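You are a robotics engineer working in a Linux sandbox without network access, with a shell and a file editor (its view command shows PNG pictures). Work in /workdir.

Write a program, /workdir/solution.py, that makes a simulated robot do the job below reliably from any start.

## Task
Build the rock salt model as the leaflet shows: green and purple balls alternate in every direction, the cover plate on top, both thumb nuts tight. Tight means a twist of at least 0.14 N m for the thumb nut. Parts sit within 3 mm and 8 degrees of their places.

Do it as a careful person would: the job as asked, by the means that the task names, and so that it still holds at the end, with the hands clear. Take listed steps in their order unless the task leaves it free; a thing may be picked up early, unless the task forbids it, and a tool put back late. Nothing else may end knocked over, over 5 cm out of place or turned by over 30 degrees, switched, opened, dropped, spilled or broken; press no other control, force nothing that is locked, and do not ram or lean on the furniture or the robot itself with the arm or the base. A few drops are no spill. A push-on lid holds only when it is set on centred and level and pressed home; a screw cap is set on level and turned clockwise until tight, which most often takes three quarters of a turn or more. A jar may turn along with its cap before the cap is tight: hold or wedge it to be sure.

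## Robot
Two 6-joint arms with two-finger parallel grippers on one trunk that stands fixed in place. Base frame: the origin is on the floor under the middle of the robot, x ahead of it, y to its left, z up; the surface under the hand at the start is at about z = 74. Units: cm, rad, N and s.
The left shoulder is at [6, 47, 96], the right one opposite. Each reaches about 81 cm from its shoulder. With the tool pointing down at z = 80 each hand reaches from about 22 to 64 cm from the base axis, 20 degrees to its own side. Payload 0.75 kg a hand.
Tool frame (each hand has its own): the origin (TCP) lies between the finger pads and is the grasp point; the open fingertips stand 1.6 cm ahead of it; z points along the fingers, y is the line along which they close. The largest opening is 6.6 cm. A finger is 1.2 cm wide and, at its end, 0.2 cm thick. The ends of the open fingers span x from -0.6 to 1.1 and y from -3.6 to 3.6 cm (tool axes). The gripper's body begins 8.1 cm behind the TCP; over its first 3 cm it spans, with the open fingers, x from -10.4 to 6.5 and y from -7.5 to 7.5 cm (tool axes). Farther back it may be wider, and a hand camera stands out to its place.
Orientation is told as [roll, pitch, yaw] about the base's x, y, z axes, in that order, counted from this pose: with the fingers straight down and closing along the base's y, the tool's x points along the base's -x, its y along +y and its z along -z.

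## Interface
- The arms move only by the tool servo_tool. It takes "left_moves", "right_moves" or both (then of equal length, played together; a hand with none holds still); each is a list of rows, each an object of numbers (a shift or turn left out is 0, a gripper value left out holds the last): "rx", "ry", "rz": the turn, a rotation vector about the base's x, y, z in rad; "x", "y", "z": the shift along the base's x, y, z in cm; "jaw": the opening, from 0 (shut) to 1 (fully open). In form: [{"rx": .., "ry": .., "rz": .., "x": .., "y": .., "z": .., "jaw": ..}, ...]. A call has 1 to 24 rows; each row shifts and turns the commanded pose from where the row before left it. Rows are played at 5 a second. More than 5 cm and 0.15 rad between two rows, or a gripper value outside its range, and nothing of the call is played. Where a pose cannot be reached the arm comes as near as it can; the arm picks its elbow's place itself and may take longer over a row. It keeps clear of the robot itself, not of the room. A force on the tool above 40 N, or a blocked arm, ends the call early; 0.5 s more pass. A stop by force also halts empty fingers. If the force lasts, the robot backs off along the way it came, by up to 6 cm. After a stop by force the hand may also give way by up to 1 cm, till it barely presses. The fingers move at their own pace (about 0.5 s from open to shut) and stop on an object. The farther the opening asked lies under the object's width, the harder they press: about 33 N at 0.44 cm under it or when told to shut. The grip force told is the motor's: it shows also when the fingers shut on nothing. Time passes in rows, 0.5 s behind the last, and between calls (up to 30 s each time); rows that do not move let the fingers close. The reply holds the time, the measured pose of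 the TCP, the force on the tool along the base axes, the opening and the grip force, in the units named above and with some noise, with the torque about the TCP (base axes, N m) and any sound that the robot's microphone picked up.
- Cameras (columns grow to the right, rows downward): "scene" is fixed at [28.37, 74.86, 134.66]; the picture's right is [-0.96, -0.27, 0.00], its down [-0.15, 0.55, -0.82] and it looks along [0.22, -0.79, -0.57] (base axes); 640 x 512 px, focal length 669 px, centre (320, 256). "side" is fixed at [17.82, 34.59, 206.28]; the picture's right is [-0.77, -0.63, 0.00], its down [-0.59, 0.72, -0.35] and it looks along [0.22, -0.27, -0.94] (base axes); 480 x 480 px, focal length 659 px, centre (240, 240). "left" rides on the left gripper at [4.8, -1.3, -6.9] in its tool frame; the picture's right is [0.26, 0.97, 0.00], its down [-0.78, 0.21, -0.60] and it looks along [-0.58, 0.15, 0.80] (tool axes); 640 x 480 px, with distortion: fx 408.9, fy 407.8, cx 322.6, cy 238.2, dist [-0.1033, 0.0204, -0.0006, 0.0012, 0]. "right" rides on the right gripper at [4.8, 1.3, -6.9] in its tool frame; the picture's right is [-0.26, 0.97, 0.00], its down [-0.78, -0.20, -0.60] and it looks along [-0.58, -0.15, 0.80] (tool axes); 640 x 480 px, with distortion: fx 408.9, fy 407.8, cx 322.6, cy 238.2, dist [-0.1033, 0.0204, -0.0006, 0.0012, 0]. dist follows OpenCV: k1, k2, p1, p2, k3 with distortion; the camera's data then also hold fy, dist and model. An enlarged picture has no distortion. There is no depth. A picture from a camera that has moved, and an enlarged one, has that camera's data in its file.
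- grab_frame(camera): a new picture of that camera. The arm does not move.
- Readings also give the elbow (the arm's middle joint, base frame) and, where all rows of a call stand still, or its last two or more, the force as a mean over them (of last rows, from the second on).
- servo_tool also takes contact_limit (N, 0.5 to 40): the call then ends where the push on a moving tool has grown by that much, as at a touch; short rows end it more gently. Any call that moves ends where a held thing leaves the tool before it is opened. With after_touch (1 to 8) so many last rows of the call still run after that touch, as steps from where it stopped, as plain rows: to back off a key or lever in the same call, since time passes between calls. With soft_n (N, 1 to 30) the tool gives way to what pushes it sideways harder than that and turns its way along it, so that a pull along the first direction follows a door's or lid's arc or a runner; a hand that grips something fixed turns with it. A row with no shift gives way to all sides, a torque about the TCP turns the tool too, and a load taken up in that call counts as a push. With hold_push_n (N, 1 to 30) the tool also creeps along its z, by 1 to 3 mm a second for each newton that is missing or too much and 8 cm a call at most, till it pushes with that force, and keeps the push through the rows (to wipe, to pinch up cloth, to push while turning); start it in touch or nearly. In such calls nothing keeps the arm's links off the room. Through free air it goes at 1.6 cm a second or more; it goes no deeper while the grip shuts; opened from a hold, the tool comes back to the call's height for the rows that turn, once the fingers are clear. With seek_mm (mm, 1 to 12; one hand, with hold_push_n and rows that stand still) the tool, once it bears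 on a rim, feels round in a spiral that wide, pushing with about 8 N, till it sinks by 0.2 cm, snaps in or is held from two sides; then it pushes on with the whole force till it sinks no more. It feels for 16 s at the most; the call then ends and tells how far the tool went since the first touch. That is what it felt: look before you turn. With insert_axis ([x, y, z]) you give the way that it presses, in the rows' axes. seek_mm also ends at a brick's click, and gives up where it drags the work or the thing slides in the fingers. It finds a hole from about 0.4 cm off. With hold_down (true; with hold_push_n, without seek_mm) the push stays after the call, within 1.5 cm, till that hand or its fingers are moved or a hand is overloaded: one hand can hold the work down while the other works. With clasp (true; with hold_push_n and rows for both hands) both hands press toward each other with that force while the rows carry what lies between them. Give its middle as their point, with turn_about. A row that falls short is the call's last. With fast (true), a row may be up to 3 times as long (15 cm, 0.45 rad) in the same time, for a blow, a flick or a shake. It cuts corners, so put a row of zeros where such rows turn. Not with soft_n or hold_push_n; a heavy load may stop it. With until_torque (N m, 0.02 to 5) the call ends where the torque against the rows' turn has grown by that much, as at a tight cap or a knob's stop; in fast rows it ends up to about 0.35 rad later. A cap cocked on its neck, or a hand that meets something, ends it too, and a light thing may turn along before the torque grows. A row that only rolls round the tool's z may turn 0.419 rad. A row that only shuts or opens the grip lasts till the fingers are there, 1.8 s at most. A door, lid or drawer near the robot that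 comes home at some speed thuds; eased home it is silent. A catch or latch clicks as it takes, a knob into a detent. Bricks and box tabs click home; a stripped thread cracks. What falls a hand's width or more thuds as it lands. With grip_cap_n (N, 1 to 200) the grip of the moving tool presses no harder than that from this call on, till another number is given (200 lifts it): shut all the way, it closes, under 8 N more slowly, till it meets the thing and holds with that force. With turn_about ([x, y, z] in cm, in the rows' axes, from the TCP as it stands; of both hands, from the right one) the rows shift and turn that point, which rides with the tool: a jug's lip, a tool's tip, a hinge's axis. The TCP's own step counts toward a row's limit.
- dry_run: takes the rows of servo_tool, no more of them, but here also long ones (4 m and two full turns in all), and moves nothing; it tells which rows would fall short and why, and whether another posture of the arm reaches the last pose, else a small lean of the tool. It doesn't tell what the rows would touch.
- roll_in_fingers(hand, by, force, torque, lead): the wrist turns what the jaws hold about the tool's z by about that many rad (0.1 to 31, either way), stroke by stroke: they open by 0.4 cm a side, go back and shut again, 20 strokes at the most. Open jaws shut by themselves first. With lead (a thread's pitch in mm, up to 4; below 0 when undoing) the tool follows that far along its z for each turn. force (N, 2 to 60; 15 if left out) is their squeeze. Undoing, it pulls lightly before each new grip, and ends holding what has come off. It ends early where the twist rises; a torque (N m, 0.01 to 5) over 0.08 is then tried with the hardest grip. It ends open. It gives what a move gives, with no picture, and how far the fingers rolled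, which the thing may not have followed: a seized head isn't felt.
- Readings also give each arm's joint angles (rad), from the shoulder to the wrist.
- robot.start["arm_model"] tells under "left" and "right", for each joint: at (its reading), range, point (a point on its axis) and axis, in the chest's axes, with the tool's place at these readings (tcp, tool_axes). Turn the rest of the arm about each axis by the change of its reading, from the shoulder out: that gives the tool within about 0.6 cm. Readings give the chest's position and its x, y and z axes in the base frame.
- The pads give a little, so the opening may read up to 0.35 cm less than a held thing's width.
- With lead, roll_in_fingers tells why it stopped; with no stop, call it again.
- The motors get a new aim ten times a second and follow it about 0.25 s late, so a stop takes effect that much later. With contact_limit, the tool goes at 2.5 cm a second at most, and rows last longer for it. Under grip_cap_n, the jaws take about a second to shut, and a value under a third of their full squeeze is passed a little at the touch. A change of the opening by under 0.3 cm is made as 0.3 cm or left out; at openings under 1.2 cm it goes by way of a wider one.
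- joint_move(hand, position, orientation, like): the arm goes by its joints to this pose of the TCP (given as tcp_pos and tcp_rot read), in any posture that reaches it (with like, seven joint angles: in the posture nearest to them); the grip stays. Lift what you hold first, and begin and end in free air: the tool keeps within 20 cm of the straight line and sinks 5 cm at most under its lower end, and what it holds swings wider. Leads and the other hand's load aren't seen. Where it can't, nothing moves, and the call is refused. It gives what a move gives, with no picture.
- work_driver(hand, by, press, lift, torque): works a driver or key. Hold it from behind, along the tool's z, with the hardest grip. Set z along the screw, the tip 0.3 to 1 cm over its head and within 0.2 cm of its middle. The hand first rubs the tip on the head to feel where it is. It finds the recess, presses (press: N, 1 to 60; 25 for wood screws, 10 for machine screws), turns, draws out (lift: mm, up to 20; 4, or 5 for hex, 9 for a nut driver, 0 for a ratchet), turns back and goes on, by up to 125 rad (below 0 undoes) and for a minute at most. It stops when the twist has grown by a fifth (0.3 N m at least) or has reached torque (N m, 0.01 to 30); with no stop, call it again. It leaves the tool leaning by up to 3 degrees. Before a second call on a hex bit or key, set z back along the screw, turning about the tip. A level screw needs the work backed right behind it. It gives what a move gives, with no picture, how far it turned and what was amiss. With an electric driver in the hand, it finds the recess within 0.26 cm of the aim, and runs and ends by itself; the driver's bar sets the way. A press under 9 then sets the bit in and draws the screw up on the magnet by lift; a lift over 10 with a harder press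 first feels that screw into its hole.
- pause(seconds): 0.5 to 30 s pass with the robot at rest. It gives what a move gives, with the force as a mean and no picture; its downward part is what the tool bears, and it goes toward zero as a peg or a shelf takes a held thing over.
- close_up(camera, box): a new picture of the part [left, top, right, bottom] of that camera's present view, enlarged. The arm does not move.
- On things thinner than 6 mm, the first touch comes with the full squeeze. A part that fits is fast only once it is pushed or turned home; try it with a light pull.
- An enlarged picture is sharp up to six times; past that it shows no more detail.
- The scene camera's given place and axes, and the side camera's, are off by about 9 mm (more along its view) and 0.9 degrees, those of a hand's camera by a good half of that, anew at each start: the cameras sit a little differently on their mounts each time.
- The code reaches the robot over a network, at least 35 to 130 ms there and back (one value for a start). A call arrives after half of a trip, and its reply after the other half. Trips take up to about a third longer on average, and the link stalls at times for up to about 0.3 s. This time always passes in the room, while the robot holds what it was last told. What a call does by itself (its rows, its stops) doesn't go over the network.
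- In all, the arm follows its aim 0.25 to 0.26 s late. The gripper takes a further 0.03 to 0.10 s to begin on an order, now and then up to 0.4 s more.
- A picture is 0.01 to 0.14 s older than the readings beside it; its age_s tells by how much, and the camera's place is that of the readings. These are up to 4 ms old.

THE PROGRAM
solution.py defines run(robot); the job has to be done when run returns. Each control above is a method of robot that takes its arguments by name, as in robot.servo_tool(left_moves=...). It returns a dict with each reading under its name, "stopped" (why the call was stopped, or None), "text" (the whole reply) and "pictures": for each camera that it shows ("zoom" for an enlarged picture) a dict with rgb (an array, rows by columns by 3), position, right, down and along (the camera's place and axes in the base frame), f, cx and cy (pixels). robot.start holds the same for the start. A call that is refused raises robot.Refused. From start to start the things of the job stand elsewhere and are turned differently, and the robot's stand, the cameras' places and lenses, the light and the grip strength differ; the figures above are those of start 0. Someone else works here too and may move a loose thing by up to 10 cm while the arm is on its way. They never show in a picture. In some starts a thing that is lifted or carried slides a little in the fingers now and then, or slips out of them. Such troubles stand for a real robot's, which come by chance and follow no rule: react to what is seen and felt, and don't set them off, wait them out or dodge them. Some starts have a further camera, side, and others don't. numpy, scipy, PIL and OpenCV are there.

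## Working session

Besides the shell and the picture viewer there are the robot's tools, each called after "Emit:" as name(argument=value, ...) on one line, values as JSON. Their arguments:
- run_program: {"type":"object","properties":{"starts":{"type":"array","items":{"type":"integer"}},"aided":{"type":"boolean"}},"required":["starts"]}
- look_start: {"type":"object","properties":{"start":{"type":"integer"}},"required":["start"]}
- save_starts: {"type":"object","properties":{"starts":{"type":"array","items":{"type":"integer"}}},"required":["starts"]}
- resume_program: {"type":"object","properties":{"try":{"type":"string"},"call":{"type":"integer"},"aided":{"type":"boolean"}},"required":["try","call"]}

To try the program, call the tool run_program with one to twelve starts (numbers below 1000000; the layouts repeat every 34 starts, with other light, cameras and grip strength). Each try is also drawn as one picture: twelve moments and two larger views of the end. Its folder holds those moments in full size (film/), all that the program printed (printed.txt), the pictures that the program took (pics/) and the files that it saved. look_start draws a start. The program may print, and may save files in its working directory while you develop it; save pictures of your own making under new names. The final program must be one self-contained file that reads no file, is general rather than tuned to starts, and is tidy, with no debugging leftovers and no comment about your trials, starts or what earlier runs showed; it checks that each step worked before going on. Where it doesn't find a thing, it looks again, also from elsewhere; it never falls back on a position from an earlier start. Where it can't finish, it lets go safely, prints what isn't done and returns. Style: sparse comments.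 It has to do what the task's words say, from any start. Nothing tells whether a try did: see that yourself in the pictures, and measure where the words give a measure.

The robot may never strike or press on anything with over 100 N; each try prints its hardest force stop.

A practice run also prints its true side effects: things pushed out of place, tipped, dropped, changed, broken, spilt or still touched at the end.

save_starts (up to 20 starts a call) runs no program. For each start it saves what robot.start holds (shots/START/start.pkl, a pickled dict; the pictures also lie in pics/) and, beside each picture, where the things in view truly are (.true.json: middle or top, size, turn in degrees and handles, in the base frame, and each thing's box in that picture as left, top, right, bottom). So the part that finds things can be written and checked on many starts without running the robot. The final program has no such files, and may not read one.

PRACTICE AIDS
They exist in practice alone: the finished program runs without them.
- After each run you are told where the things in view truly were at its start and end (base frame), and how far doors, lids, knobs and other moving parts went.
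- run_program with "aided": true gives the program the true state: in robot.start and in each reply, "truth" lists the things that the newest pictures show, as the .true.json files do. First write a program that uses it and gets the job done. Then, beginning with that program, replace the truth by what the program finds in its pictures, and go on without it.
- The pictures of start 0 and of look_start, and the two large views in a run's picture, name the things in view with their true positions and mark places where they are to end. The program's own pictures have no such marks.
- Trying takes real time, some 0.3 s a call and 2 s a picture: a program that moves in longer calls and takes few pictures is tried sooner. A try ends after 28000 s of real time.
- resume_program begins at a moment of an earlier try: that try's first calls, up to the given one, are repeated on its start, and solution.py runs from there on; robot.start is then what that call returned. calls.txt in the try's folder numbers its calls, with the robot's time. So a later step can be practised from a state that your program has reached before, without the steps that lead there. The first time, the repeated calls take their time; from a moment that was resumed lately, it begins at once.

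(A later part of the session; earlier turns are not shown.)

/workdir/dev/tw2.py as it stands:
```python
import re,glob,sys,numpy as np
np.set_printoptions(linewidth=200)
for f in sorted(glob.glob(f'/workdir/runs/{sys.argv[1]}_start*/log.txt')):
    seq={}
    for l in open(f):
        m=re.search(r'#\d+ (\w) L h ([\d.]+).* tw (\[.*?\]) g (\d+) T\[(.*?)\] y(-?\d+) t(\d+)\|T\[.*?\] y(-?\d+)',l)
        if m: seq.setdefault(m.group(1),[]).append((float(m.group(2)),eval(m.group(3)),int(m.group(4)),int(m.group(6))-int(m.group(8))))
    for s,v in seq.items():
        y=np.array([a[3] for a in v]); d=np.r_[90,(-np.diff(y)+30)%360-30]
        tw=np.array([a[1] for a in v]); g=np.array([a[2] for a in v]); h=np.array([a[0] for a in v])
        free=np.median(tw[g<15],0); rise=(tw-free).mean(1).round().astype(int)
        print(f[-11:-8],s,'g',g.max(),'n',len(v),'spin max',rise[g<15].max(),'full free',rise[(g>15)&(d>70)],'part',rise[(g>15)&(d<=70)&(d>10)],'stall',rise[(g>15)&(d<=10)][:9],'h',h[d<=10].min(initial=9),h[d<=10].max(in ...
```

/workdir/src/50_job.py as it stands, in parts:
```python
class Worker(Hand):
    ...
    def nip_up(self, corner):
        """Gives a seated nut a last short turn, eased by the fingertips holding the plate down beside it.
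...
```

Emit:
run_program(starts=[202,205,207,209,211,213,216,219,222,225,228,231], aided=true)

```text
start 202: the program ran to its end; ended at 1660 s after 1032 calls; force stops 0; side effects: none; picture: runs/048_start202/film.png
truly, at the start (base frame, cm): sodium ball middle [51.5, -16.5, 76.3], turned -93.0 degrees; sodium ball middle [45.0, -22.3, 76.3], turned -93.0 degrees; chloride ball middle [51.2, -22.5, 77.2], turned -93.0 degrees; chloride ball middle [51.7, -10.5, 77.2], turned -93.0 degrees; sodium ball middle [45.6, -10.3, 76.3], turned -93.0 degrees; sodium ball middle [52.3, 14.2, 76.3], turned -125.0 degrees; chloride ball middle [45.3, -16.3, 77.2], turned -93.0 degrees; chloride ball middle [55.7, 19.2, 77.2], turned -125.0 degrees; sodium ball middle [47.2, 17.8, 76.3], turned -125.0 degrees; sodium ball middle [50.6, 22.7, 76.3], turned -125.0 degrees; chloride ball middle [59.2, 24.1, 77.2], turned -125.0 degrees; chloride ball middle [54.1, 27.6, 77.2], turned -125.0 degrees; cover plate middle [66.0, -20.7, 76.0], turned -68.0 degrees; thumb nut middle [63.6, -14.7, 75.5], turned 112.0 degrees; thumb nut middle [68.3, -26.6, 75.5], turned 112.0 degrees; peg board middle [48.4, -16.4, 75.1], turned -93.0 degrees
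truly, at the end (base frame, cm): sodium ball middle [53.5, -0.4, 83.9], turned -46.0 degrees; sodium ball middle [53.5, -0.5, 77.8], turned -52.0 degrees; chloride ball middle [53.5, -0.4, 80.8], turned -47.0 degrees; chloride ball middle [50.1, -0.5, 83.9], turned -65.0 degrees; sodium ball middle [50.2, -0.5, 80.9], turned -47.0 degrees; sodium ball middle [50.0, 2.8, 83.9], turned -149.0 degrees; chloride ball middle [50.1, -0.5, 77.8], turned -46.0 degrees; chloride ball middle [50.1, 2.8, 80.8], turned -168.0 degrees; sodium ball middle [50.0, 2.8, 77.8], turned 179.0 degrees; sodium ball middle [53.4, 2.9, 80.9], turned -166.0 degrees; chloride ball middle [53.4, 2.9, 83.9], turned -169.0 degrees; chloride ball middle [53.4, 2.9, 77.8], turned -167.0 degrees; cover plate middle [51.8, 1.3, 86.3], turned 2.0 degrees; thumb nut middle [50.2, -0.5, 87.4], turned 103.0 degrees; thumb nut middle [53.4, 2.9, 87.4], turned 109.0 degrees; peg board middle [48.4, -16.5, 75.1], turned -92.0 degrees
The rock salt model is built.

start 205: the program ran to its end; ended at 1962 s after 1226 calls; force stops 0; side effects: none; picture: runs/048_start205/film.png
truly, at the start (base frame, cm): sodium ball middle [56.1, -21.9, 76.3], turned -99.0 degrees; sodium ball middle [49.1, -26.8, 76.3], turned -99.0 degrees; chloride ball middle [55.2, -27.8, 77.2], turned -99.0 degrees; chloride ball middle [57.1, -15.9, 77.2], turned -99.0 degrees; sodium ball middle [51.0, -14.9, 76.3], turned -99.0 degrees; sodium ball middle [46.6, 17.4, 76.3], turned -121.0 degrees; chloride ball middle [50.0, -20.9, 77.2], turned -99.0 degrees; chloride ball middle [49.7, 22.5, 77.2], turned -121.0 degrees; sodium ball middle [41.3, 20.6, 76.3], turned -121.0 degrees; sodium ball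 middle [44.4, 25.7, 76.3], turned -121.0 degrees; chloride ball middle [52.8, 27.6, 77.2], turned -121.0 degrees; chloride ball middle [47.6, 30.9, 77.2], turned -121.0 degrees; cover plate middle [67.4, -18.9, 76.0], turned -95.0 degrees; thumb nut middle [68.0, -12.5, 75.5], turned 85.0 degrees; thumb nut middle [66.8, -25.2, 75.5], turned 85.0 degrees; peg board middle [47.1, 24.1, 75.1], turned -121.0 degrees
truly, at the end (base frame, cm): sodium ball middle [53.4, -0.4, 83.9], turned -56.0 degrees; sodium ball middle [53.5, -0.4, 77.8], turned -46.0 degrees; chloride ball middle [53.4, -0.3, 80.8], turned -44.0 degrees; chloride ball middle [50.1, -0.4, 83.9], turned -54.0 degrees; sodium ball middle [50.1, -0.5, 80.9], turned -38.0 degrees; sodium ball middle [50.1, 3.0, 83.9], turned -167.0 degrees; chloride ball middle [50.1, -0.4, 77.8], turned -53.0 degrees; chloride ball middle [50.1, 3.0, 80.8], turned -167.0 degrees; sodium ball middle [53.5, 2.9, 80.9], turned -166.0 degrees; sodium ball middle [50.0, 2.9, 77.8], turned -170.0 degrees; chloride ball middle [53.5, 3.0, 83.9], turned -166.0 degrees; chloride ball middle [53.4, 3.0, 77.8], turned -174.0 degrees; cover plate middle [51.8, 1.3, 86.3], turned 0.0 degrees; thumb nut middle [50.1, -0.4, 87.4], turned 29.0 degrees; thumb nut middle [53.4, 3.0, 87.4], turned 88.0 degrees; peg board middle [52.1, -21.8, 75.1], turned -100.0 degrees
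The rock salt model is built.

start 207: the program ran to its end; ended at 1732 s after 1009 calls; force stops 0; side effects: none; picture: runs/048_start207/film.png
truly, at the start (base frame, cm): sodium ball middle [52.6, -19.6, 76.3], turned -64.0 degrees; sodium ball middle [49.6, -27.7, 76.3], turned -64.0 degrees; chloride ball middle [55.2, -25.0, 77.2], turned -64.0 degrees; chloride ball middle [50.0, -14.2, 77.2], turned -64.0 degrees; sodium ball middle [44.4, -16.9, 76.3], turned -64.0 degrees; sodium ball middle [52.7, 16.6, 76.3], turned -67.0 degrees; chloride ball middle [47.0, -22.3, 77.2], turned -64.0 degrees; chloride ball middle [50.4, 22.1, 77.2], turned -67.0 degrees; sodium ball middle [47.0, 14.2, 76.3], turned -67.0 degrees; sodium ball middle [44.7, 19.7, 76.3], turned -67.0 degrees; chloride ball middle [48.0, 27.6, 77.2], turned -67.0 degrees; chloride ball middle [42.3, 25.2, 77.2], turned -67.0 degrees; cover plate middle [65.2, -17.9, 76.0], turned -97.0 degrees; thumb nut middle [65.9, -11.5, 75.5], turned 83.0 degrees; thumb nut middle [64.4, -24.3, 75.5], turned 83.0 degrees; peg board middle [47.5, 20.9, 75.1], turned -67.0 degrees
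truly, at the end (base frame, cm): sodium ball middle [53.5, -0.5, 83.9], turned -5.0 degrees; sodium ball middle [53.6, -0.5, 77.8], turned -15.0 degrees; chloride ball middle [53.5, -0.5, 80.8], turned -21.0 degrees; chloride ball middle [50.2, -0.5, 83.9], turned -18.0 degrees; sodium ball middle [50.2, -0.6, 80.9], turned -13.0 degrees; sodium ball middle [50.1, 2.8, 83.9], turned -112.0 degrees; chloride ball middle [50.2, -0.6, 77.8], turned -16.0 degrees; chloride ball middle [53.4, 2.9, 83.9], turned -109.0 degrees; sodium ball middle [53.4, 2.9, 80.9], turned -108.0 degrees; sodium ball middle [50.1, 2.8, 77.8], turned -110.0 degrees; chloride ball middle [50.1, 2.8, 80.8], turned -112.0 degrees; chloride ball middle [53.5, 2.9, 77.8], turned -109.0 degrees; cover plate middle [51.8, 1.2, 86.3], turned 1.0 degrees; thumb nut middle [50.2, -0.6, 87.4], turned 27.0 degrees; thumb nut middle [53.4, 2.9, 87.4], turned 90.0 degrees; peg board middle [49.6, -21.3, 75.1], turned -64.0 degrees
The rock salt model is built.

start 209: the program ran to its end; ended at 1767 s after 1074 calls; force stops 0; side effects: none; picture: runs/048_start209/film.png
truly, at the start (base frame, cm): sodium ball middle [50.2, -21.1, 76.3], turned -87.0 degrees; sodium ball middle [44.3, -27.5, 76.3], turned -87.0 degrees; chloride ball middle [50.5, -27.1, 77.2], turned -87.0 degrees; chloride ball middle [49.9, -15.2, 77.2], turned -87.0 degrees; sodium ball middle [43.7, -15.5, 76.3], turned -87.0 degrees; sodium ball middle [56.2, 20.2, 76.3], turned -80.0 degrees; chloride ball middle [44.0, -21.5, 77.2], turned -87.0 degrees; chloride ball middle [55.2, 26.1, 77.2], turned -80.0 degrees; sodium ball middle [50.1, 19.1, 76.3], turned -80.0 degrees; sodium ball middle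 [49.1, 25.0, 76.3], turned -80.0 degrees; chloride ball middle [54.1, 32.0, 77.2], turned -80.0 degrees; chloride ball middle [48.0, 30.9, 77.2], turned -80.0 degrees; cover plate middle [62.9, -20.5, 76.0], turned -67.0 degrees; thumb nut middle [60.4, -14.6, 75.5], turned 113.0 degrees; thumb nut middle [65.5, -26.3, 75.5], turned 113.0 degrees; wash bottle middle [47.5, -40.0, 78.2], turned -99.0 degrees
truly, at the end (base frame, cm): sodium ball middle [53.6, 0.0, 83.9], turned -52.0 degrees; sodium ball middle [53.6, 0.0, 77.8], turned -45.0 degrees; chloride ball middle [53.6, 0.0, 80.8], turned -43.0 degrees; chloride ball middle [50.3, -0.2, 83.9], turned -41.0 degrees; sodium ball middle [50.3, -0.2, 80.9], turned -40.0 degrees; sodium ball middle [50.1, 3.1, 83.9], turned -124.0 degrees; chloride ball middle [50.2, -0.2, 77.8], turned -39.0 degrees; chloride ball middle [53.5, 3.2, 83.9], turned -123.0 degrees; sodium ball middle [53.5, 3.2, 80.9], turned -124.0 degrees; sodium ball middle [50.2, 3.1, 77.8], turned -123.0 degrees; chloride ball middle [50.1, 3.1, 80.8], turned -124.0 degrees; chloride ball middle [53.5, 3.3, 77.8], turned -131.0 degrees; cover plate middle [51.9, 1.5, 86.3], turned 1.0 degrees; thumb nut middle [50.3, -0.2, 87.4], turned 77.0 degrees; thumb nut middle [53.5, 3.3, 87.4], turned 110.0 degrees; peg board middle [51.7, 25.7, 75.1], turned -80.0 degrees
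The rock salt model is built.

start 211: the program ran to its end; ended at 1759 s after 1066 calls; force stops 0; side effects: none; picture: runs/048_start211/film.png
truly, at the start (base frame, cm): sodium ball middle [50.5, -18.2, 76.3], turned -76.0 degrees; sodium ball middle [45.9, -25.5, 76.3], turned -76.0 degrees; chloride ball middle [51.9, -24.0, 77.2], turned -76.0 degrees; chloride ball middle [49.0, -12.4, 77.2], turned -76.0 degrees; sodium ball middle [43.0, -13.9, 76.3], turned -76.0 degrees; sodium ball middle [55.6, 18.2, 76.3], turned -55.0 degrees; chloride ball middle [44.4, -19.7, 77.2], turned -76.0 degrees; chloride ball middle [52.2, 23.1, 77.2], turned -55.0 degrees; sodium ball middle [50.6, 14.6, 76.3], turned -55.0 degrees; sodium ball middle [47.1, 19.5, 76.3], turned -55.0 degrees; chloride ball middle [48.7, 28.0, 77.2], turned -55.0 degrees; chloride ball middle [43.6, 24.4, 77.2], turned -55.0 degrees; cover plate middle [65.7, -14.2, 76.0], turned -84.0 degrees; thumb nut middle [65.0, -7.9, 75.5], turned 96.0 degrees; thumb nut middle [66.4, -20.6, 75.5], turned 96.0 degrees; peg board middle [47.5, -19.0, 75.1], turned -76.0 degrees
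truly, at the end (base frame, cm): sodium ball middle [53.4, -0.5, 83.9], turned -32.0 degrees; sodium ball middle [53.3, -0.5, 77.8], turned -31.0 degrees; chloride ball middle [53.4, -0.5, 80.8], turned -32.0 degrees; chloride ball middle [50.0, -0.4, 83.9], turned -30.0 degrees; sodium ball middle [50.1, -0.4, 80.9], turned -29.0 degrees; sodium ball middle [50.2, 2.9, 83.9], turned -102.0 degrees; chloride ball middle [50.1, -0.4, 77.8], turned -30.0 degrees; chloride ball middle [53.5, 2.8, 83.9], turned -101.0 degrees; sodium ball middle [53.5, 2.9, 80.9], turned -101.0 degrees; sodium ball middle [50.2, 3.0, 77.8], turned -103.0 degrees; chloride ball middle [50.2, 2.9, 80.8], turned -103.0 degrees; chloride ball middle [53.5, 2.8, 77.8], turned -101.0 degrees; cover plate middle [51.8, 1.2, 86.3], turned -3.0 degrees; thumb nut middle [50.0, -0.4, 87.4], turned 54.0 degrees; thumb nut middle [53.5, 2.8, 87.4], turned 79.0 degrees; peg board middle [47.2, -19.2, 75.1], turned -75.0 degrees
The rock salt model is built.

start 213: the program ran to its end; ended at 1747 s after 1048 calls; force stops 0; side effects: none; picture: runs/048_start213/film.png
truly, at the start (base frame, cm): sodium ball middle [44.1, -17.3, 76.3], turned -75.0 degrees; sodium ball middle [39.7, -24.7, 76.3], turned -75.0 degrees; chloride ball middle [45.7, -23.1, 77.2], turned -75.0 degrees; chloride ball middle [42.5, -11.5, 77.2], turned -75.0 degrees; sodium ball middle [36.5, -13.2, 76.3], turned -75.0 degrees; sodium ball middle [62.3, 15.7, 76.3], turned -119.0 degrees; chloride ball middle [38.1, -19.0, 77.2], turned -75.0 degrees; chloride ball middle [65.2, 21.0, 77.2], turned -119.0 degrees; sodium ball middle [56.9, 18.7, 76.3], turned -119.0 degrees; sodium ball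 middle [59.8, 24.0, 76.3], turned -119.0 degrees; chloride ball middle [68.2, 26.2, 77.2], turned -119.0 degrees; chloride ball middle [62.7, 29.2, 77.2], turned -119.0 degrees; cover plate middle [61.3, -18.1, 76.0], turned -96.0 degrees; thumb nut middle [62.0, -11.7, 75.5], turned 84.0 degrees; thumb nut middle [60.6, -24.4, 75.5], turned 84.0 degrees; peg board middle [41.1, -18.1, 75.1], turned -75.0 degrees
truly, at the end (base frame, cm): sodium ball middle [54.0, 0.5, 83.9], turned -21.0 degrees; sodium ball middle [53.9, 0.4, 77.8], turned -21.0 degrees; chloride ball middle [54.0, 0.4, 80.8], turned -20.0 degrees; chloride ball middle [50.6, 0.0, 83.9], turned -18.0 degrees; sodium ball middle [50.7, -0.1, 80.9], turned -14.0 degrees; sodium ball middle [50.2, 3.3, 83.9], turned -156.0 degrees; chloride ball middle [50.7, -0.1, 77.8], turned -20.0 degrees; chloride ball middle [50.2, 3.2, 80.8], turned -156.0 degrees; sodium ball middle [50.2, 3.2, 77.8], turned -157.0 degrees; sodium ball middle [53.5, 3.7, 80.9], turned -154.0 degrees; chloride ball middle [53.6, 3.8, 83.9], turned -154.0 degrees; chloride ball middle [53.5, 3.7, 77.8], turned -155.0 degrees; cover plate middle [52.1, 1.9, 86.3], turned 8.0 degrees; thumb nut middle [50.7, -0.1, 87.4], turned 75.0 degrees; thumb nut middle [53.5, 3.7, 87.4], turned 99.0 degrees; peg board middle [61.9, 22.7, 75.1], turned -120.0 degrees
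The rock salt model is built.

start 216: the program ran to its end; ended at 1755 s after 1044 calls; force stops 0; side effects: none; picture: runs/048_start216/film.png
truly, at the start (base frame, cm): sodium ball middle [45.9, -19.0, 76.3], turned -92.0 degrees; sodium ball middle [39.6, -24.8, 76.3], turned -92.0 degrees; chloride ball middle [45.8, -25.0, 77.2], turned -92.0 degrees; chloride ball middle [46.1, -13.0, 77.2], turned -92.0 degrees; sodium ball middle [39.9, -12.8, 76.3], turned -92.0 degrees; sodium ball middle [57.1, 16.4, 76.3], turned -98.0 degrees; chloride ball middle [39.7, -18.8, 77.2], turned -92.0 degrees; chloride ball middle [57.9, 22.3, 77.2], turned -98.0 degrees; sodium ball middle [50.9, 17.2, 76.3], turned -98.0 degrees; sodium ball middle [51.8, 23.2, 76.3], turned -98.0 degrees; chloride ball middle [58.8, 28.2, 77.2], turned -98.0 degrees; chloride ball middle [52.6, 29.1, 77.2], turned -98.0 degrees; cover plate middle [57.9, -16.1, 76.0], turned -109.0 degrees; thumb nut middle [60.0, -10.1, 75.5], turned 71.0 degrees; thumb nut middle [55.8, -22.2, 75.5], turned 71.0 degrees; peg board middle [42.8, -18.9, 75.1], turned -92.0 degrees
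truly, at the end (base frame, cm): sodium ball middle [53.6, -0.1, 83.9], turned -40.0 degrees; chloride ball middle [53.5, -0.2, 80.8], turned -43.0 degrees; chloride ball middle [50.2, -0.3, 83.9], turned -40.0 degrees; sodium ball middle [50.2, -0.4, 80.9], turned -42.0 degrees; sodium ball middle [50.0, 3.0, 83.9], turned -139.0 degrees; chloride ball middle [50.1, -0.4, 77.8], turned -42.0 degrees; chloride ball middle [53.3, 3.2, 83.9], turned -138.0 degrees; sodium ball middle [53.4, 3.2, 80.9], turned -138.0 degrees; sodium ball middle [50.0, 2.9, 77.8], turned -138.0 degrees; chloride ball middle [50.0, 2.9, 80.8], turned -140.0 degrees; chloride ball middle [53.4, 3.1, 77.8], turned -138.0 degrees; cover plate middle [51.7, 1.4, 86.3], turned -87.0 degrees; thumb nut middle [50.2, -0.4, 87.4], turned 35.0 degrees; thumb nut middle [53.4, 3.2, 87.4], turned 83.0 degrees; peg board middle [42.6, -19.1, 75.1], turned -91.0 degrees; peg board middle [54.3, 22.9, 75.1], turned -98.0 degrees
The rock salt model is built.

start 219: the program ran to its end; ended at 1805 s after 1072 calls; force stops 0; side effects: none; picture: runs/048_start219/film.png
truly, at the start (base frame, cm): sodium ball middle [53.1, -24.1, 76.3], turned -127.0 degrees; sodium ball middle [44.5, -25.1, 76.3], turned -127.0 degrees; chloride ball middle [49.5, -28.9, 77.2], turned -127.0 degrees; chloride ball middle [56.8, -19.3, 77.2], turned -127.0 degrees; sodium ball middle [51.9, -15.6, 76.3], turned -127.0 degrees; sodium ball middle [43.3, 15.3, 76.3], turned -96.0 degrees; chloride ball middle [48.2, -20.3, 77.2], turned -127.0 degrees; chloride ball middle [44.0, 21.3, 77.2], turned -96.0 degrees; sodium ball middle [37.2, 15.9, 76.3], turned -96.0 degrees; sodium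 ball middle [37.8, 21.9, 76.3], turned -96.0 degrees; chloride ball middle [44.6, 27.3, 77.2], turned -96.0 degrees; chloride ball middle [38.4, 27.9, 77.2], turned -96.0 degrees; cover plate middle [66.3, -15.9, 76.0], turned -92.0 degrees; thumb nut middle [66.6, -9.5, 75.5], turned 88.0 degrees; thumb nut middle [66.0, -22.3, 75.5], turned 88.0 degrees; wash bottle middle [47.5, -40.0, 78.2], turned -99.0 degrees
truly, at the end (base frame, cm): sodium ball middle [50.4, -0.3, 80.9], turned -74.0 degrees; sodium ball middle [53.7, 0.0, 77.8], turned -78.0 degrees; chloride ball middle [50.3, -0.3, 77.8], turned -65.0 degrees; chloride ball middle [50.4, -0.3, 83.9], turned -74.0 degrees; sodium ball middle [53.7, 0.0, 83.9], turned -78.0 degrees; sodium ball middle [50.1, 3.0, 83.9], turned -138.0 degrees; chloride ball middle [53.7, 0.0, 80.8], turned -78.0 degrees; chloride ball middle [53.4, 3.3, 83.9], turned -132.0 degrees; sodium ball middle [53.4, 3.3, 80.9], turned -132.0 degrees; sodium ball middle [50.1, 3.0, 77.8], turned -141.0 degrees; chloride ball middle [50.1, 3.0, 80.8], turned -135.0 degrees; chloride ball middle [53.4, 3.2, 77.8], turned -133.0 degrees; cover plate middle [51.8, 1.5, 86.3], turned 4.0 degrees; thumb nut middle [50.3, -0.3, 87.4], turned 67.0 degrees; thumb nut middle [53.4, 3.3, 87.4], turned 88.0 degrees; peg board middle [50.3, -22.6, 75.1], turned -127.0 degrees
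The rock salt model is built.

start 222: the program ran to its end; ended at 1657 s after 1060 calls; force stops 0; side effects: none; picture: runs/048_start222/film.png
truly, at the start (base frame, cm): sodium ball middle [54.0, -23.4, 76.3], turned -111.0 degrees; sodium ball middle [46.0, -26.8, 76.3], turned -111.0 degrees; chloride ball middle [51.8, -29.0, 77.2], turned -111.0 degrees; chloride ball middle [56.1, -17.8, 77.2], turned -111.0 degrees; sodium ball middle [50.4, -15.6, 76.3], turned -111.0 degrees; sodium ball middle [60.9, 17.7, 76.3], turned -72.0 degrees; chloride ball middle [48.2, -21.2, 77.2], turned -111.0 degrees; chloride ball middle [59.0, 23.4, 77.2], turned -72.0 degrees; sodium ball middle [55.0, 15.8, 76.3], turned -72.0 degrees; sodium ball middle [53.1, 21.5, 76.3], turned -72.0 degrees; chloride ball middle [57.2, 29.1, 77.2], turned -72.0 degrees; chloride ball middle [51.3, 27.2, 77.2], turned -72.0 degrees; cover plate middle [66.7, -19.1, 76.0], turned -93.0 degrees; thumb nut middle [67.1, -12.7, 75.5], turned 87.0 degrees; thumb nut middle [66.3, -25.5, 75.5], turned 87.0 degrees; wash bottle middle [47.5, -40.0, 78.2], turned -99.0 degrees
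truly, at the end (base frame, cm): sodium ball middle [50.4, -0.2, 80.9], turned -58.0 degrees; sodium ball middle [53.7, 0.2, 77.8], turned -62.0 degrees; chloride ball middle [50.4, -0.1, 77.8], turned -58.0 degrees; chloride ball middle [50.4, -0.1, 83.9], turned -58.0 degrees; sodium ball middle [53.8, 0.2, 83.9], turned -62.0 degrees; sodium ball middle [50.1, 3.2, 83.9], turned -111.0 degrees; chloride ball middle [53.8, 0.2, 80.8], turned -62.0 degrees; chloride ball middle [53.4, 3.5, 83.9], turned -111.0 degrees; sodium ball middle [53.5, 3.6, 80.9], turned -109.0 degrees; sodium ball middle [50.0, 3.2, 77.8], turned -111.0 degrees; chloride ball middle [50.1, 3.2, 80.8], turned -112.0 degrees; chloride ball middle [53.4, 3.6, 77.8], turned -109.0 degrees; cover plate middle [51.9, 1.7, 86.3], turned 6.0 degrees; thumb nut middle [73.6, 5.6, 75.1], turned -132.0 degrees; thumb nut middle [53.4, 3.5, 87.4], turned 100.0 degrees; peg board middle [55.4, 23.0, 75.1], turned -73.0 degrees
Not finished: a thumb nut isn't on its rod.

start 225: the program ran to its end; ended at 1645 s after 998 calls; force stops 0; side effects: none; picture: runs/048_start225/film.png
truly, at the start (base frame, cm): sodium ball middle [51.3, -22.8, 76.3], turned -71.0 degrees; sodium ball middle [47.3, -30.5, 76.3], turned -71.0 degrees; chloride ball middle [53.2, -28.5, 77.2], turned -71.0 degrees; chloride ball middle [49.3, -17.1, 77.2], turned -71.0 degrees; sodium ball middle [43.5, -19.1, 76.3], turned -71.0 degrees; sodium ball middle [43.3, 16.1, 76.3], turned -102.0 degrees; chloride ball middle [45.4, -24.8, 77.2], turned -71.0 degrees; chloride ball middle [44.5, 22.0, 77.2], turned -102.0 degrees; sodium ball middle [37.2, 17.4, 76.3], turned -102.0 degrees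; sodium ball middle [38.4, 23.3, 76.3], turned -102.0 degrees; chloride ball middle [45.7, 27.9, 77.2], turned -102.0 degrees; chloride ball middle [39.6, 29.1, 77.2], turned -102.0 degrees; cover plate middle [64.2, -15.1, 76.0], turned -99.0 degrees; thumb nut middle [65.1, -8.8, 75.5], turned 81.0 degrees; thumb nut middle [63.2, -21.5, 75.5], turned 81.0 degrees; lattice stand middle [51.5, 1.0, 80.9], turned -90.0 degrees
truly, at the end (base frame, cm): sodium ball middle [53.5, -0.2, 83.9], turned -18.0 degrees; sodium ball middle [53.5, -0.2, 77.8], turned -18.0 degrees; chloride ball middle [53.5, -0.3, 80.8], turned -16.0 degrees; chloride ball middle [50.2, -0.5, 83.9], turned -23.0 degrees; sodium ball middle [50.2, -0.4, 80.9], turned -22.0 degrees; sodium ball middle [50.0, 2.9, 83.9], turned -144.0 degrees; chloride ball middle [50.2, -0.4, 77.8], turned -25.0 degrees; chloride ball middle [53.3, 3.1, 83.9], turned -144.0 degrees; sodium ball middle [53.3, 3.1, 80.9], turned -142.0 degrees; sodium ball middle [50.0, 2.9, 77.8], turned -135.0 degrees; chloride ball middle [49.9, 2.9, 80.8], turned -143.0 degrees; chloride ball middle [53.4, 3.0, 77.8], turned -142.0 degrees; cover plate middle [51.7, 1.4, 86.3], turned 3.0 degrees; thumb nut middle [50.2, -0.4, 87.4], turned 5.0 degrees; thumb nut middle [53.3, 3.1, 87.4], turned 78.0 degrees; peg board middle [47.9, -24.4, 75.1], turned -71.0 degrees
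The rock salt model is built.

start 228: the program ran to its end; ended at 1850 s after 1114 calls; force stops 0; side effects: none; picture: runs/048_start228/film.png
truly, at the start (base frame, cm): sodium ball middle [47.8, -21.8, 76.3], turned -115.0 degrees; sodium ball middle [39.7, -24.7, 76.3], turned -115.0 degrees; chloride ball middle [45.3, -27.3, 77.2], turned -115.0 degrees; chloride ball middle [50.4, -16.4, 77.2], turned -115.0 degrees; sodium ball middle [44.7, -13.8, 76.3], turned -115.0 degrees; sodium ball middle [64.0, 17.1, 76.3], turned -63.0 degrees; chloride ball middle [42.2, -19.2, 77.2], turned -115.0 degrees; chloride ball middle [61.3, 22.4, 77.2], turned -63.0 degrees; sodium ball middle [58.5, 14.2, 76.3], turned -63.0 degrees; sodium ball middle [55.7, 19.6, 76.3], turned -63.0 degrees; chloride ball middle [58.5, 27.7, 77.2], turned -63.0 degrees; chloride ball middle [53.0, 24.9, 77.2], turned -63.0 degrees; cover plate middle [59.7, -20.4, 76.0], turned -90.0 degrees; thumb nut middle [59.7, -14.0, 75.5], turned 90.0 degrees; thumb nut middle [59.8, -26.8, 75.5], turned 90.0 degrees; wash bottle middle [47.5, -40.0, 78.2], turned -99.0 degrees
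truly, at the end (base frame, cm): sodium ball middle [50.4, -0.3, 80.9], turned -65.0 degrees; sodium ball middle [53.7, 0.0, 77.8], turned -68.0 degrees; chloride ball middle [50.3, -0.3, 77.8], turned -65.0 degrees; chloride ball middle [50.4, -0.3, 83.9], turned -64.0 degrees; sodium ball middle [53.6, 0.0, 83.9], turned -68.0 degrees; sodium ball middle [50.1, 3.1, 83.9], turned -107.0 degrees; chloride ball middle [53.7, 0.0, 80.8], turned -67.0 degrees; chloride ball middle [53.4, 3.2, 83.9], turned -102.0 degrees; sodium ball middle [53.5, 3.3, 80.9], turned -81.0 degrees; sodium ball middle [50.1, 3.0, 77.8], turned -100.0 degrees; chloride ball middle [50.1, 3.1, 80.8], turned -105.0 degrees; chloride ball middle [53.5, 3.3, 77.8], turned -102.0 degrees; cover plate middle [51.9, 1.5, 86.3], turned 4.0 degrees; thumb nut middle [50.3, -0.3, 87.4], turned 33.0 degrees; thumb nut middle [53.4, 3.3, 87.4], turned 93.0 degrees; peg board middle [57.3, 21.7, 75.1], turned -63.0 degrees
The rock salt model is built.

start 231: the program ran to its end; ended at 1711 s after 1056 calls; force stops 0; side effects: none; picture: runs/048_start231/film.png
truly, at the start (base frame, cm): sodium ball middle [46.0, -22.2, 76.3], turned -117.0 degrees; sodium ball middle [37.7, -24.6, 76.3], turned -117.0 degrees; chloride ball middle [43.2, -27.5, 77.2], turned -117.0 degrees; chloride ball middle [48.8, -16.8, 77.2], turned -117.0 degrees; sodium ball middle [43.3, -14.0, 76.3], turned -117.0 degrees; sodium ball middle [47.5, 16.7, 76.3], turned -85.0 degrees; chloride ball middle [40.5, -19.3, 77.2], turned -117.0 degrees; chloride ball middle [47.0, 22.7, 77.2], turned -85.0 degrees; sodium ball middle [41.3, 16.2, 76.3], turned -85.0 degrees; sodium ball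 middle [40.8, 22.2, 76.3], turned -85.0 degrees; chloride ball middle [46.5, 28.7, 77.2], turned -85.0 degrees; chloride ball middle [40.3, 28.1, 77.2], turned -85.0 degrees; cover plate middle [63.4, -19.3, 76.0], turned -97.0 degrees; thumb nut middle [64.1, -13.0, 75.5], turned 83.0 degrees; thumb nut middle [62.7, -25.7, 75.5], turned 83.0 degrees; wash bottle middle [47.5, -40.0, 78.2], turned -99.0 degrees
truly, at the end (base frame, cm): sodium ball middle [50.0, -0.6, 80.9], turned -69.0 degrees; sodium ball middle [53.2, -0.6, 77.8], turned -69.0 degrees; chloride ball middle [49.9, -0.6, 77.8], turned -64.0 degrees; chloride ball middle [49.9, -0.5, 83.9], turned -69.0 degrees; sodium ball middle [53.3, -0.5, 83.9], turned -75.0 degrees; sodium ball middle [49.9, 2.7, 83.9], turned -128.0 degrees; chloride ball middle [53.2, -0.5, 80.8], turned -71.0 degrees; chloride ball middle [53.2, 2.8, 83.9], turned -126.0 degrees; sodium ball middle [53.2, 2.7, 80.9], turned -111.0 degrees; sodium ball middle [49.9, 2.8, 77.8], turned -127.0 degrees; chloride ball middle [49.9, 2.7, 80.8], turned -138.0 degrees; chloride ball middle [53.2, 2.8, 77.8], turned -125.0 degrees; cover plate middle [51.6, 1.1, 86.3], turned 0.0 degrees; thumb nut middle [49.9, -0.6, 87.4], turned 63.0 degrees; thumb nut middle [53.2, 2.8, 87.4], turned 110.0 degrees; peg board middle [43.1, -21.0, 75.1], turned -117.0 degrees
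The rock salt model is built.
```

```bash
cd /workdir
for d in runs/048_*; do echo -n "${d: -3}: "; grep nip_up $d/log.txt | sed -E 's/^ *#[0-9]+ (.) nip_up/\1/' | tr '\n' ' '; echo; done; python3 dev/tw2.py 048 | cut -c1-130; cat dev/ev.sh
```

```text
202: l [124, 109] l (True, [106, 108]) r [112, 107] r (True, [101, 107]) 
205: l [106, 86] l (True, [89, 86]) r [53, 89] r (True, [29, 88]) 
207: l [107, 80] l (True, [89, 80]) r [33, 89] r (True, [26, 89]) 
209: l [129, 112] l (True, [108, 111]) r [95, 109] r (True, [76, 109]) 
211: l [100, 99] l (True, [82, 99]) r [78, 82] r (True, [57, 82]) 
213: l [115, 76] l (True, [91, 75]) r [67, 91] r (True, [67, 91]) 
216: l [192, 158] l (True, [170, 158]) r [142, 170] r (True, [122, 170]) 
219: l [106, 84] l (True, [83, 83]) r [78, 83] r (True, [63, 84]) 
222: l [116, 82] l (True, [94, 81]) 
225: l [92, 78] l (True, [74, 77]) r [26, 75] r (True, [2, 75]) 
228: l [107, 86] l (True, [89, 85]) r [51, 89] r (True, [29, 89]) 
231: l [129, 83] l (True, [110, 83]) r [83, 110] r (True, [63, 110]) 
202 l g 33 n 27 spin max 2 full free [0 3 0 0] part [19] stall [20 18] h 1.44 1.44
202 r g 34 n 27 spin max 2 full free [0 1 0 0 1 1] part [17] stall [ 9 17] h 1.4 1.4
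205 l g 22 n 29 spin max 3 full free [2 0 0 3 4] part [13] stall [16 16] h 1.41 1.41
205 r g 22 n 27 spin max 3 full free [-2  1  0] part [11] stall [10 10] h 1.43 1.44
207 l g 33 n 27 spin max 3 full free [ 0 -3  0  2] part [17] stall [16 19] h 1.43 1.43
207 r g 33 n 27 spin max 2 full free [-1  0  0  3 11] part [] stall [23 20] h 1.41 1.42
209 l g 34 n 28 spin max 2 full free [-1 -3 -2  0] part [3] stall [13 21 21] h 1.41 1.42
209 r g 33 n 27 spin max 2 full free [-4 -1 -2  1] part [13] stall [10 10] h 1.42 1.43
211 l g 33 n 30 spin max 2 full free [-2  1  0 -1  1  3] part [] stall [11 15 10] h 1.41 1.42
211 r g 33 n 27 spin max 2 full free [ 0  0 -2  0  0] part [19] stall [13 11] h 1.41 1.41
213 l g 34 n 27 spin max 2 full free [ 1  2 -2  1  4] part [22] stall [18 16] h 1.43 1.43
213 r g 33 n 27 spin max 3 full free [0 4 0 0 0 0 2] part [18] stall [12 14] h 1.39 1.39
216 l g 26 n 27 spin max 3 full free [1 0 3 1 3] part [14] stall [16 14] h 1.43 1.43
216 r g 26 n 27 spin max 2 full free [-1 -1 -4  2] part [12] stall [9 8] h 1.41 1.43
219 l g 24 n 27 spin max 3 full free [ 0  3  0 -2  6] part [9] stall [16 16] h 1.43 1.43
219 r g 25 n 27 spin max 2 full free [0 0 0 0 0] part [10] stall [12 13] h 1.4 1.41
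222 l g 33 n 27 spin max 3 full free [ 0 -1 -1 -2 -2  2] part [14] stall [9 9] h 1.42 1.42
225 l g 34 n 27 spin max 2 full free [-1 -3 -1  4] part [11] stall [9 7] h 1.43 1.43
225 r g 33 n 27 spin max 1 full free [-4 -4 -1  0 -2] part [15] stall [9 8] h 1.42 1.43
228 l g 25 n 29 spin max 3 full free [ 0 -1  0 -2  0] part [1] stall [ 6  8 12 11] h 1.4 1.41
228 r g 26 n 27 spin max 2 full free [-1  2 -1] part [8] stall [10 10] h 1.44 1.45
231 l g 34 n 29 spin max 2 full free [ 1 -1 -2 -2  1] part [16] stall [19 17] h 1.41 1.42
231 r g 34 n 27 spin max 2 full free [-1  0  0  2  5] part [16] stall [15 20] h 1.42 1.42
#!/bin/bash
# unusual events of runs
for d in "$@"; do echo "== $d $(tail -1 $d/printed.txt)"; grep -E "STOP|False|FAIL|find_stand" $d/log.txt | grep -v "^  #[0-9]\{1,2\} . find_stand" | sed -e 's/T\[/[/g; s/, /,/g; s/  */ /g; s/the commanded pose is now the measured one//' | cut -c1-${W:-120} | head -${N:-6}; done
```

```bash
cd /workdir; wc -l src/*.py dev/*.py; ls runs | tail -20
```

```text
   244 src/10_arm.py
    74 src/20_view.py
   203 src/25_things.py
    76 src/30_balls.py
   276 src/40_hand.py
   571 src/50_job.py
     8 dev/a.py
   176 dev/b.py
   205 dev/c.py
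    44 dev/e1.py
    28 dev/e10.py
    27 dev/e11.py
    15 dev/e12.py
    40 dev/e13.py
    12 dev/e14.py
    18 dev/e15.py
    32 dev/e16.py
    17 dev/e17.py
    12 dev/e18.py
    20 dev/e19.py
   125 dev/e2.py
    34 dev/e20.py
    11 dev/e21.py
    20 dev/e22.py
    27 dev/e3.py
    11 dev/e4.py
    70 dev/e5.py
    39 dev/e6.py
    40 dev/e7.py
    21 dev/e8.py
    19 dev/e9.py
    15 dev/flip.py
    64 dev/full.py
    33 dev/hook.py
    27 dev/kin.py
   150 dev/lab.py
    41 dev/lib0.py
    24 dev/mkres.py
    11 dev/mont.py
    21 dev/o1.py
    13 dev/o10.py
    14 dev/o11.py
    10 dev/o2.py
    47 dev/o3.py
    12 dev/o4.py
    15 dev/o5.py
    11 dev/o6.py
     6 dev/o7.py
     8 dev/o8.py
    25 dev/o9.py
    30 dev/off.py
    22 dev/p1.py
    20 dev/p2.py
    26 dev/p3.py
    15 dev/p4.py
    20 dev/p5.py
    24 dev/p6.py
    26 dev/p7.py
    29 dev/res.py
    20 dev/resume.py
     3 dev/st.py
     8 dev/st_017_start7.py
     8 dev/st_017_start9.py
     3 dev/st_bare.py
    19 dev/stat.py
    13 dev/state.py
    11 dev/tile.py
    11 dev/tot.py
    12 dev/tw.py
    12 dev/tw2.py
    72 dev/vis.py
  3466 total
041_start127
042_start127
043_start127
044_start127
045_start104
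045_start127
046_start127
047_start104
048_start202
048_start205
048_start207
048_start209
048_start211
048_start213
048_start216
048_start219
048_start222
048_start225
048_start228
048_start231
```

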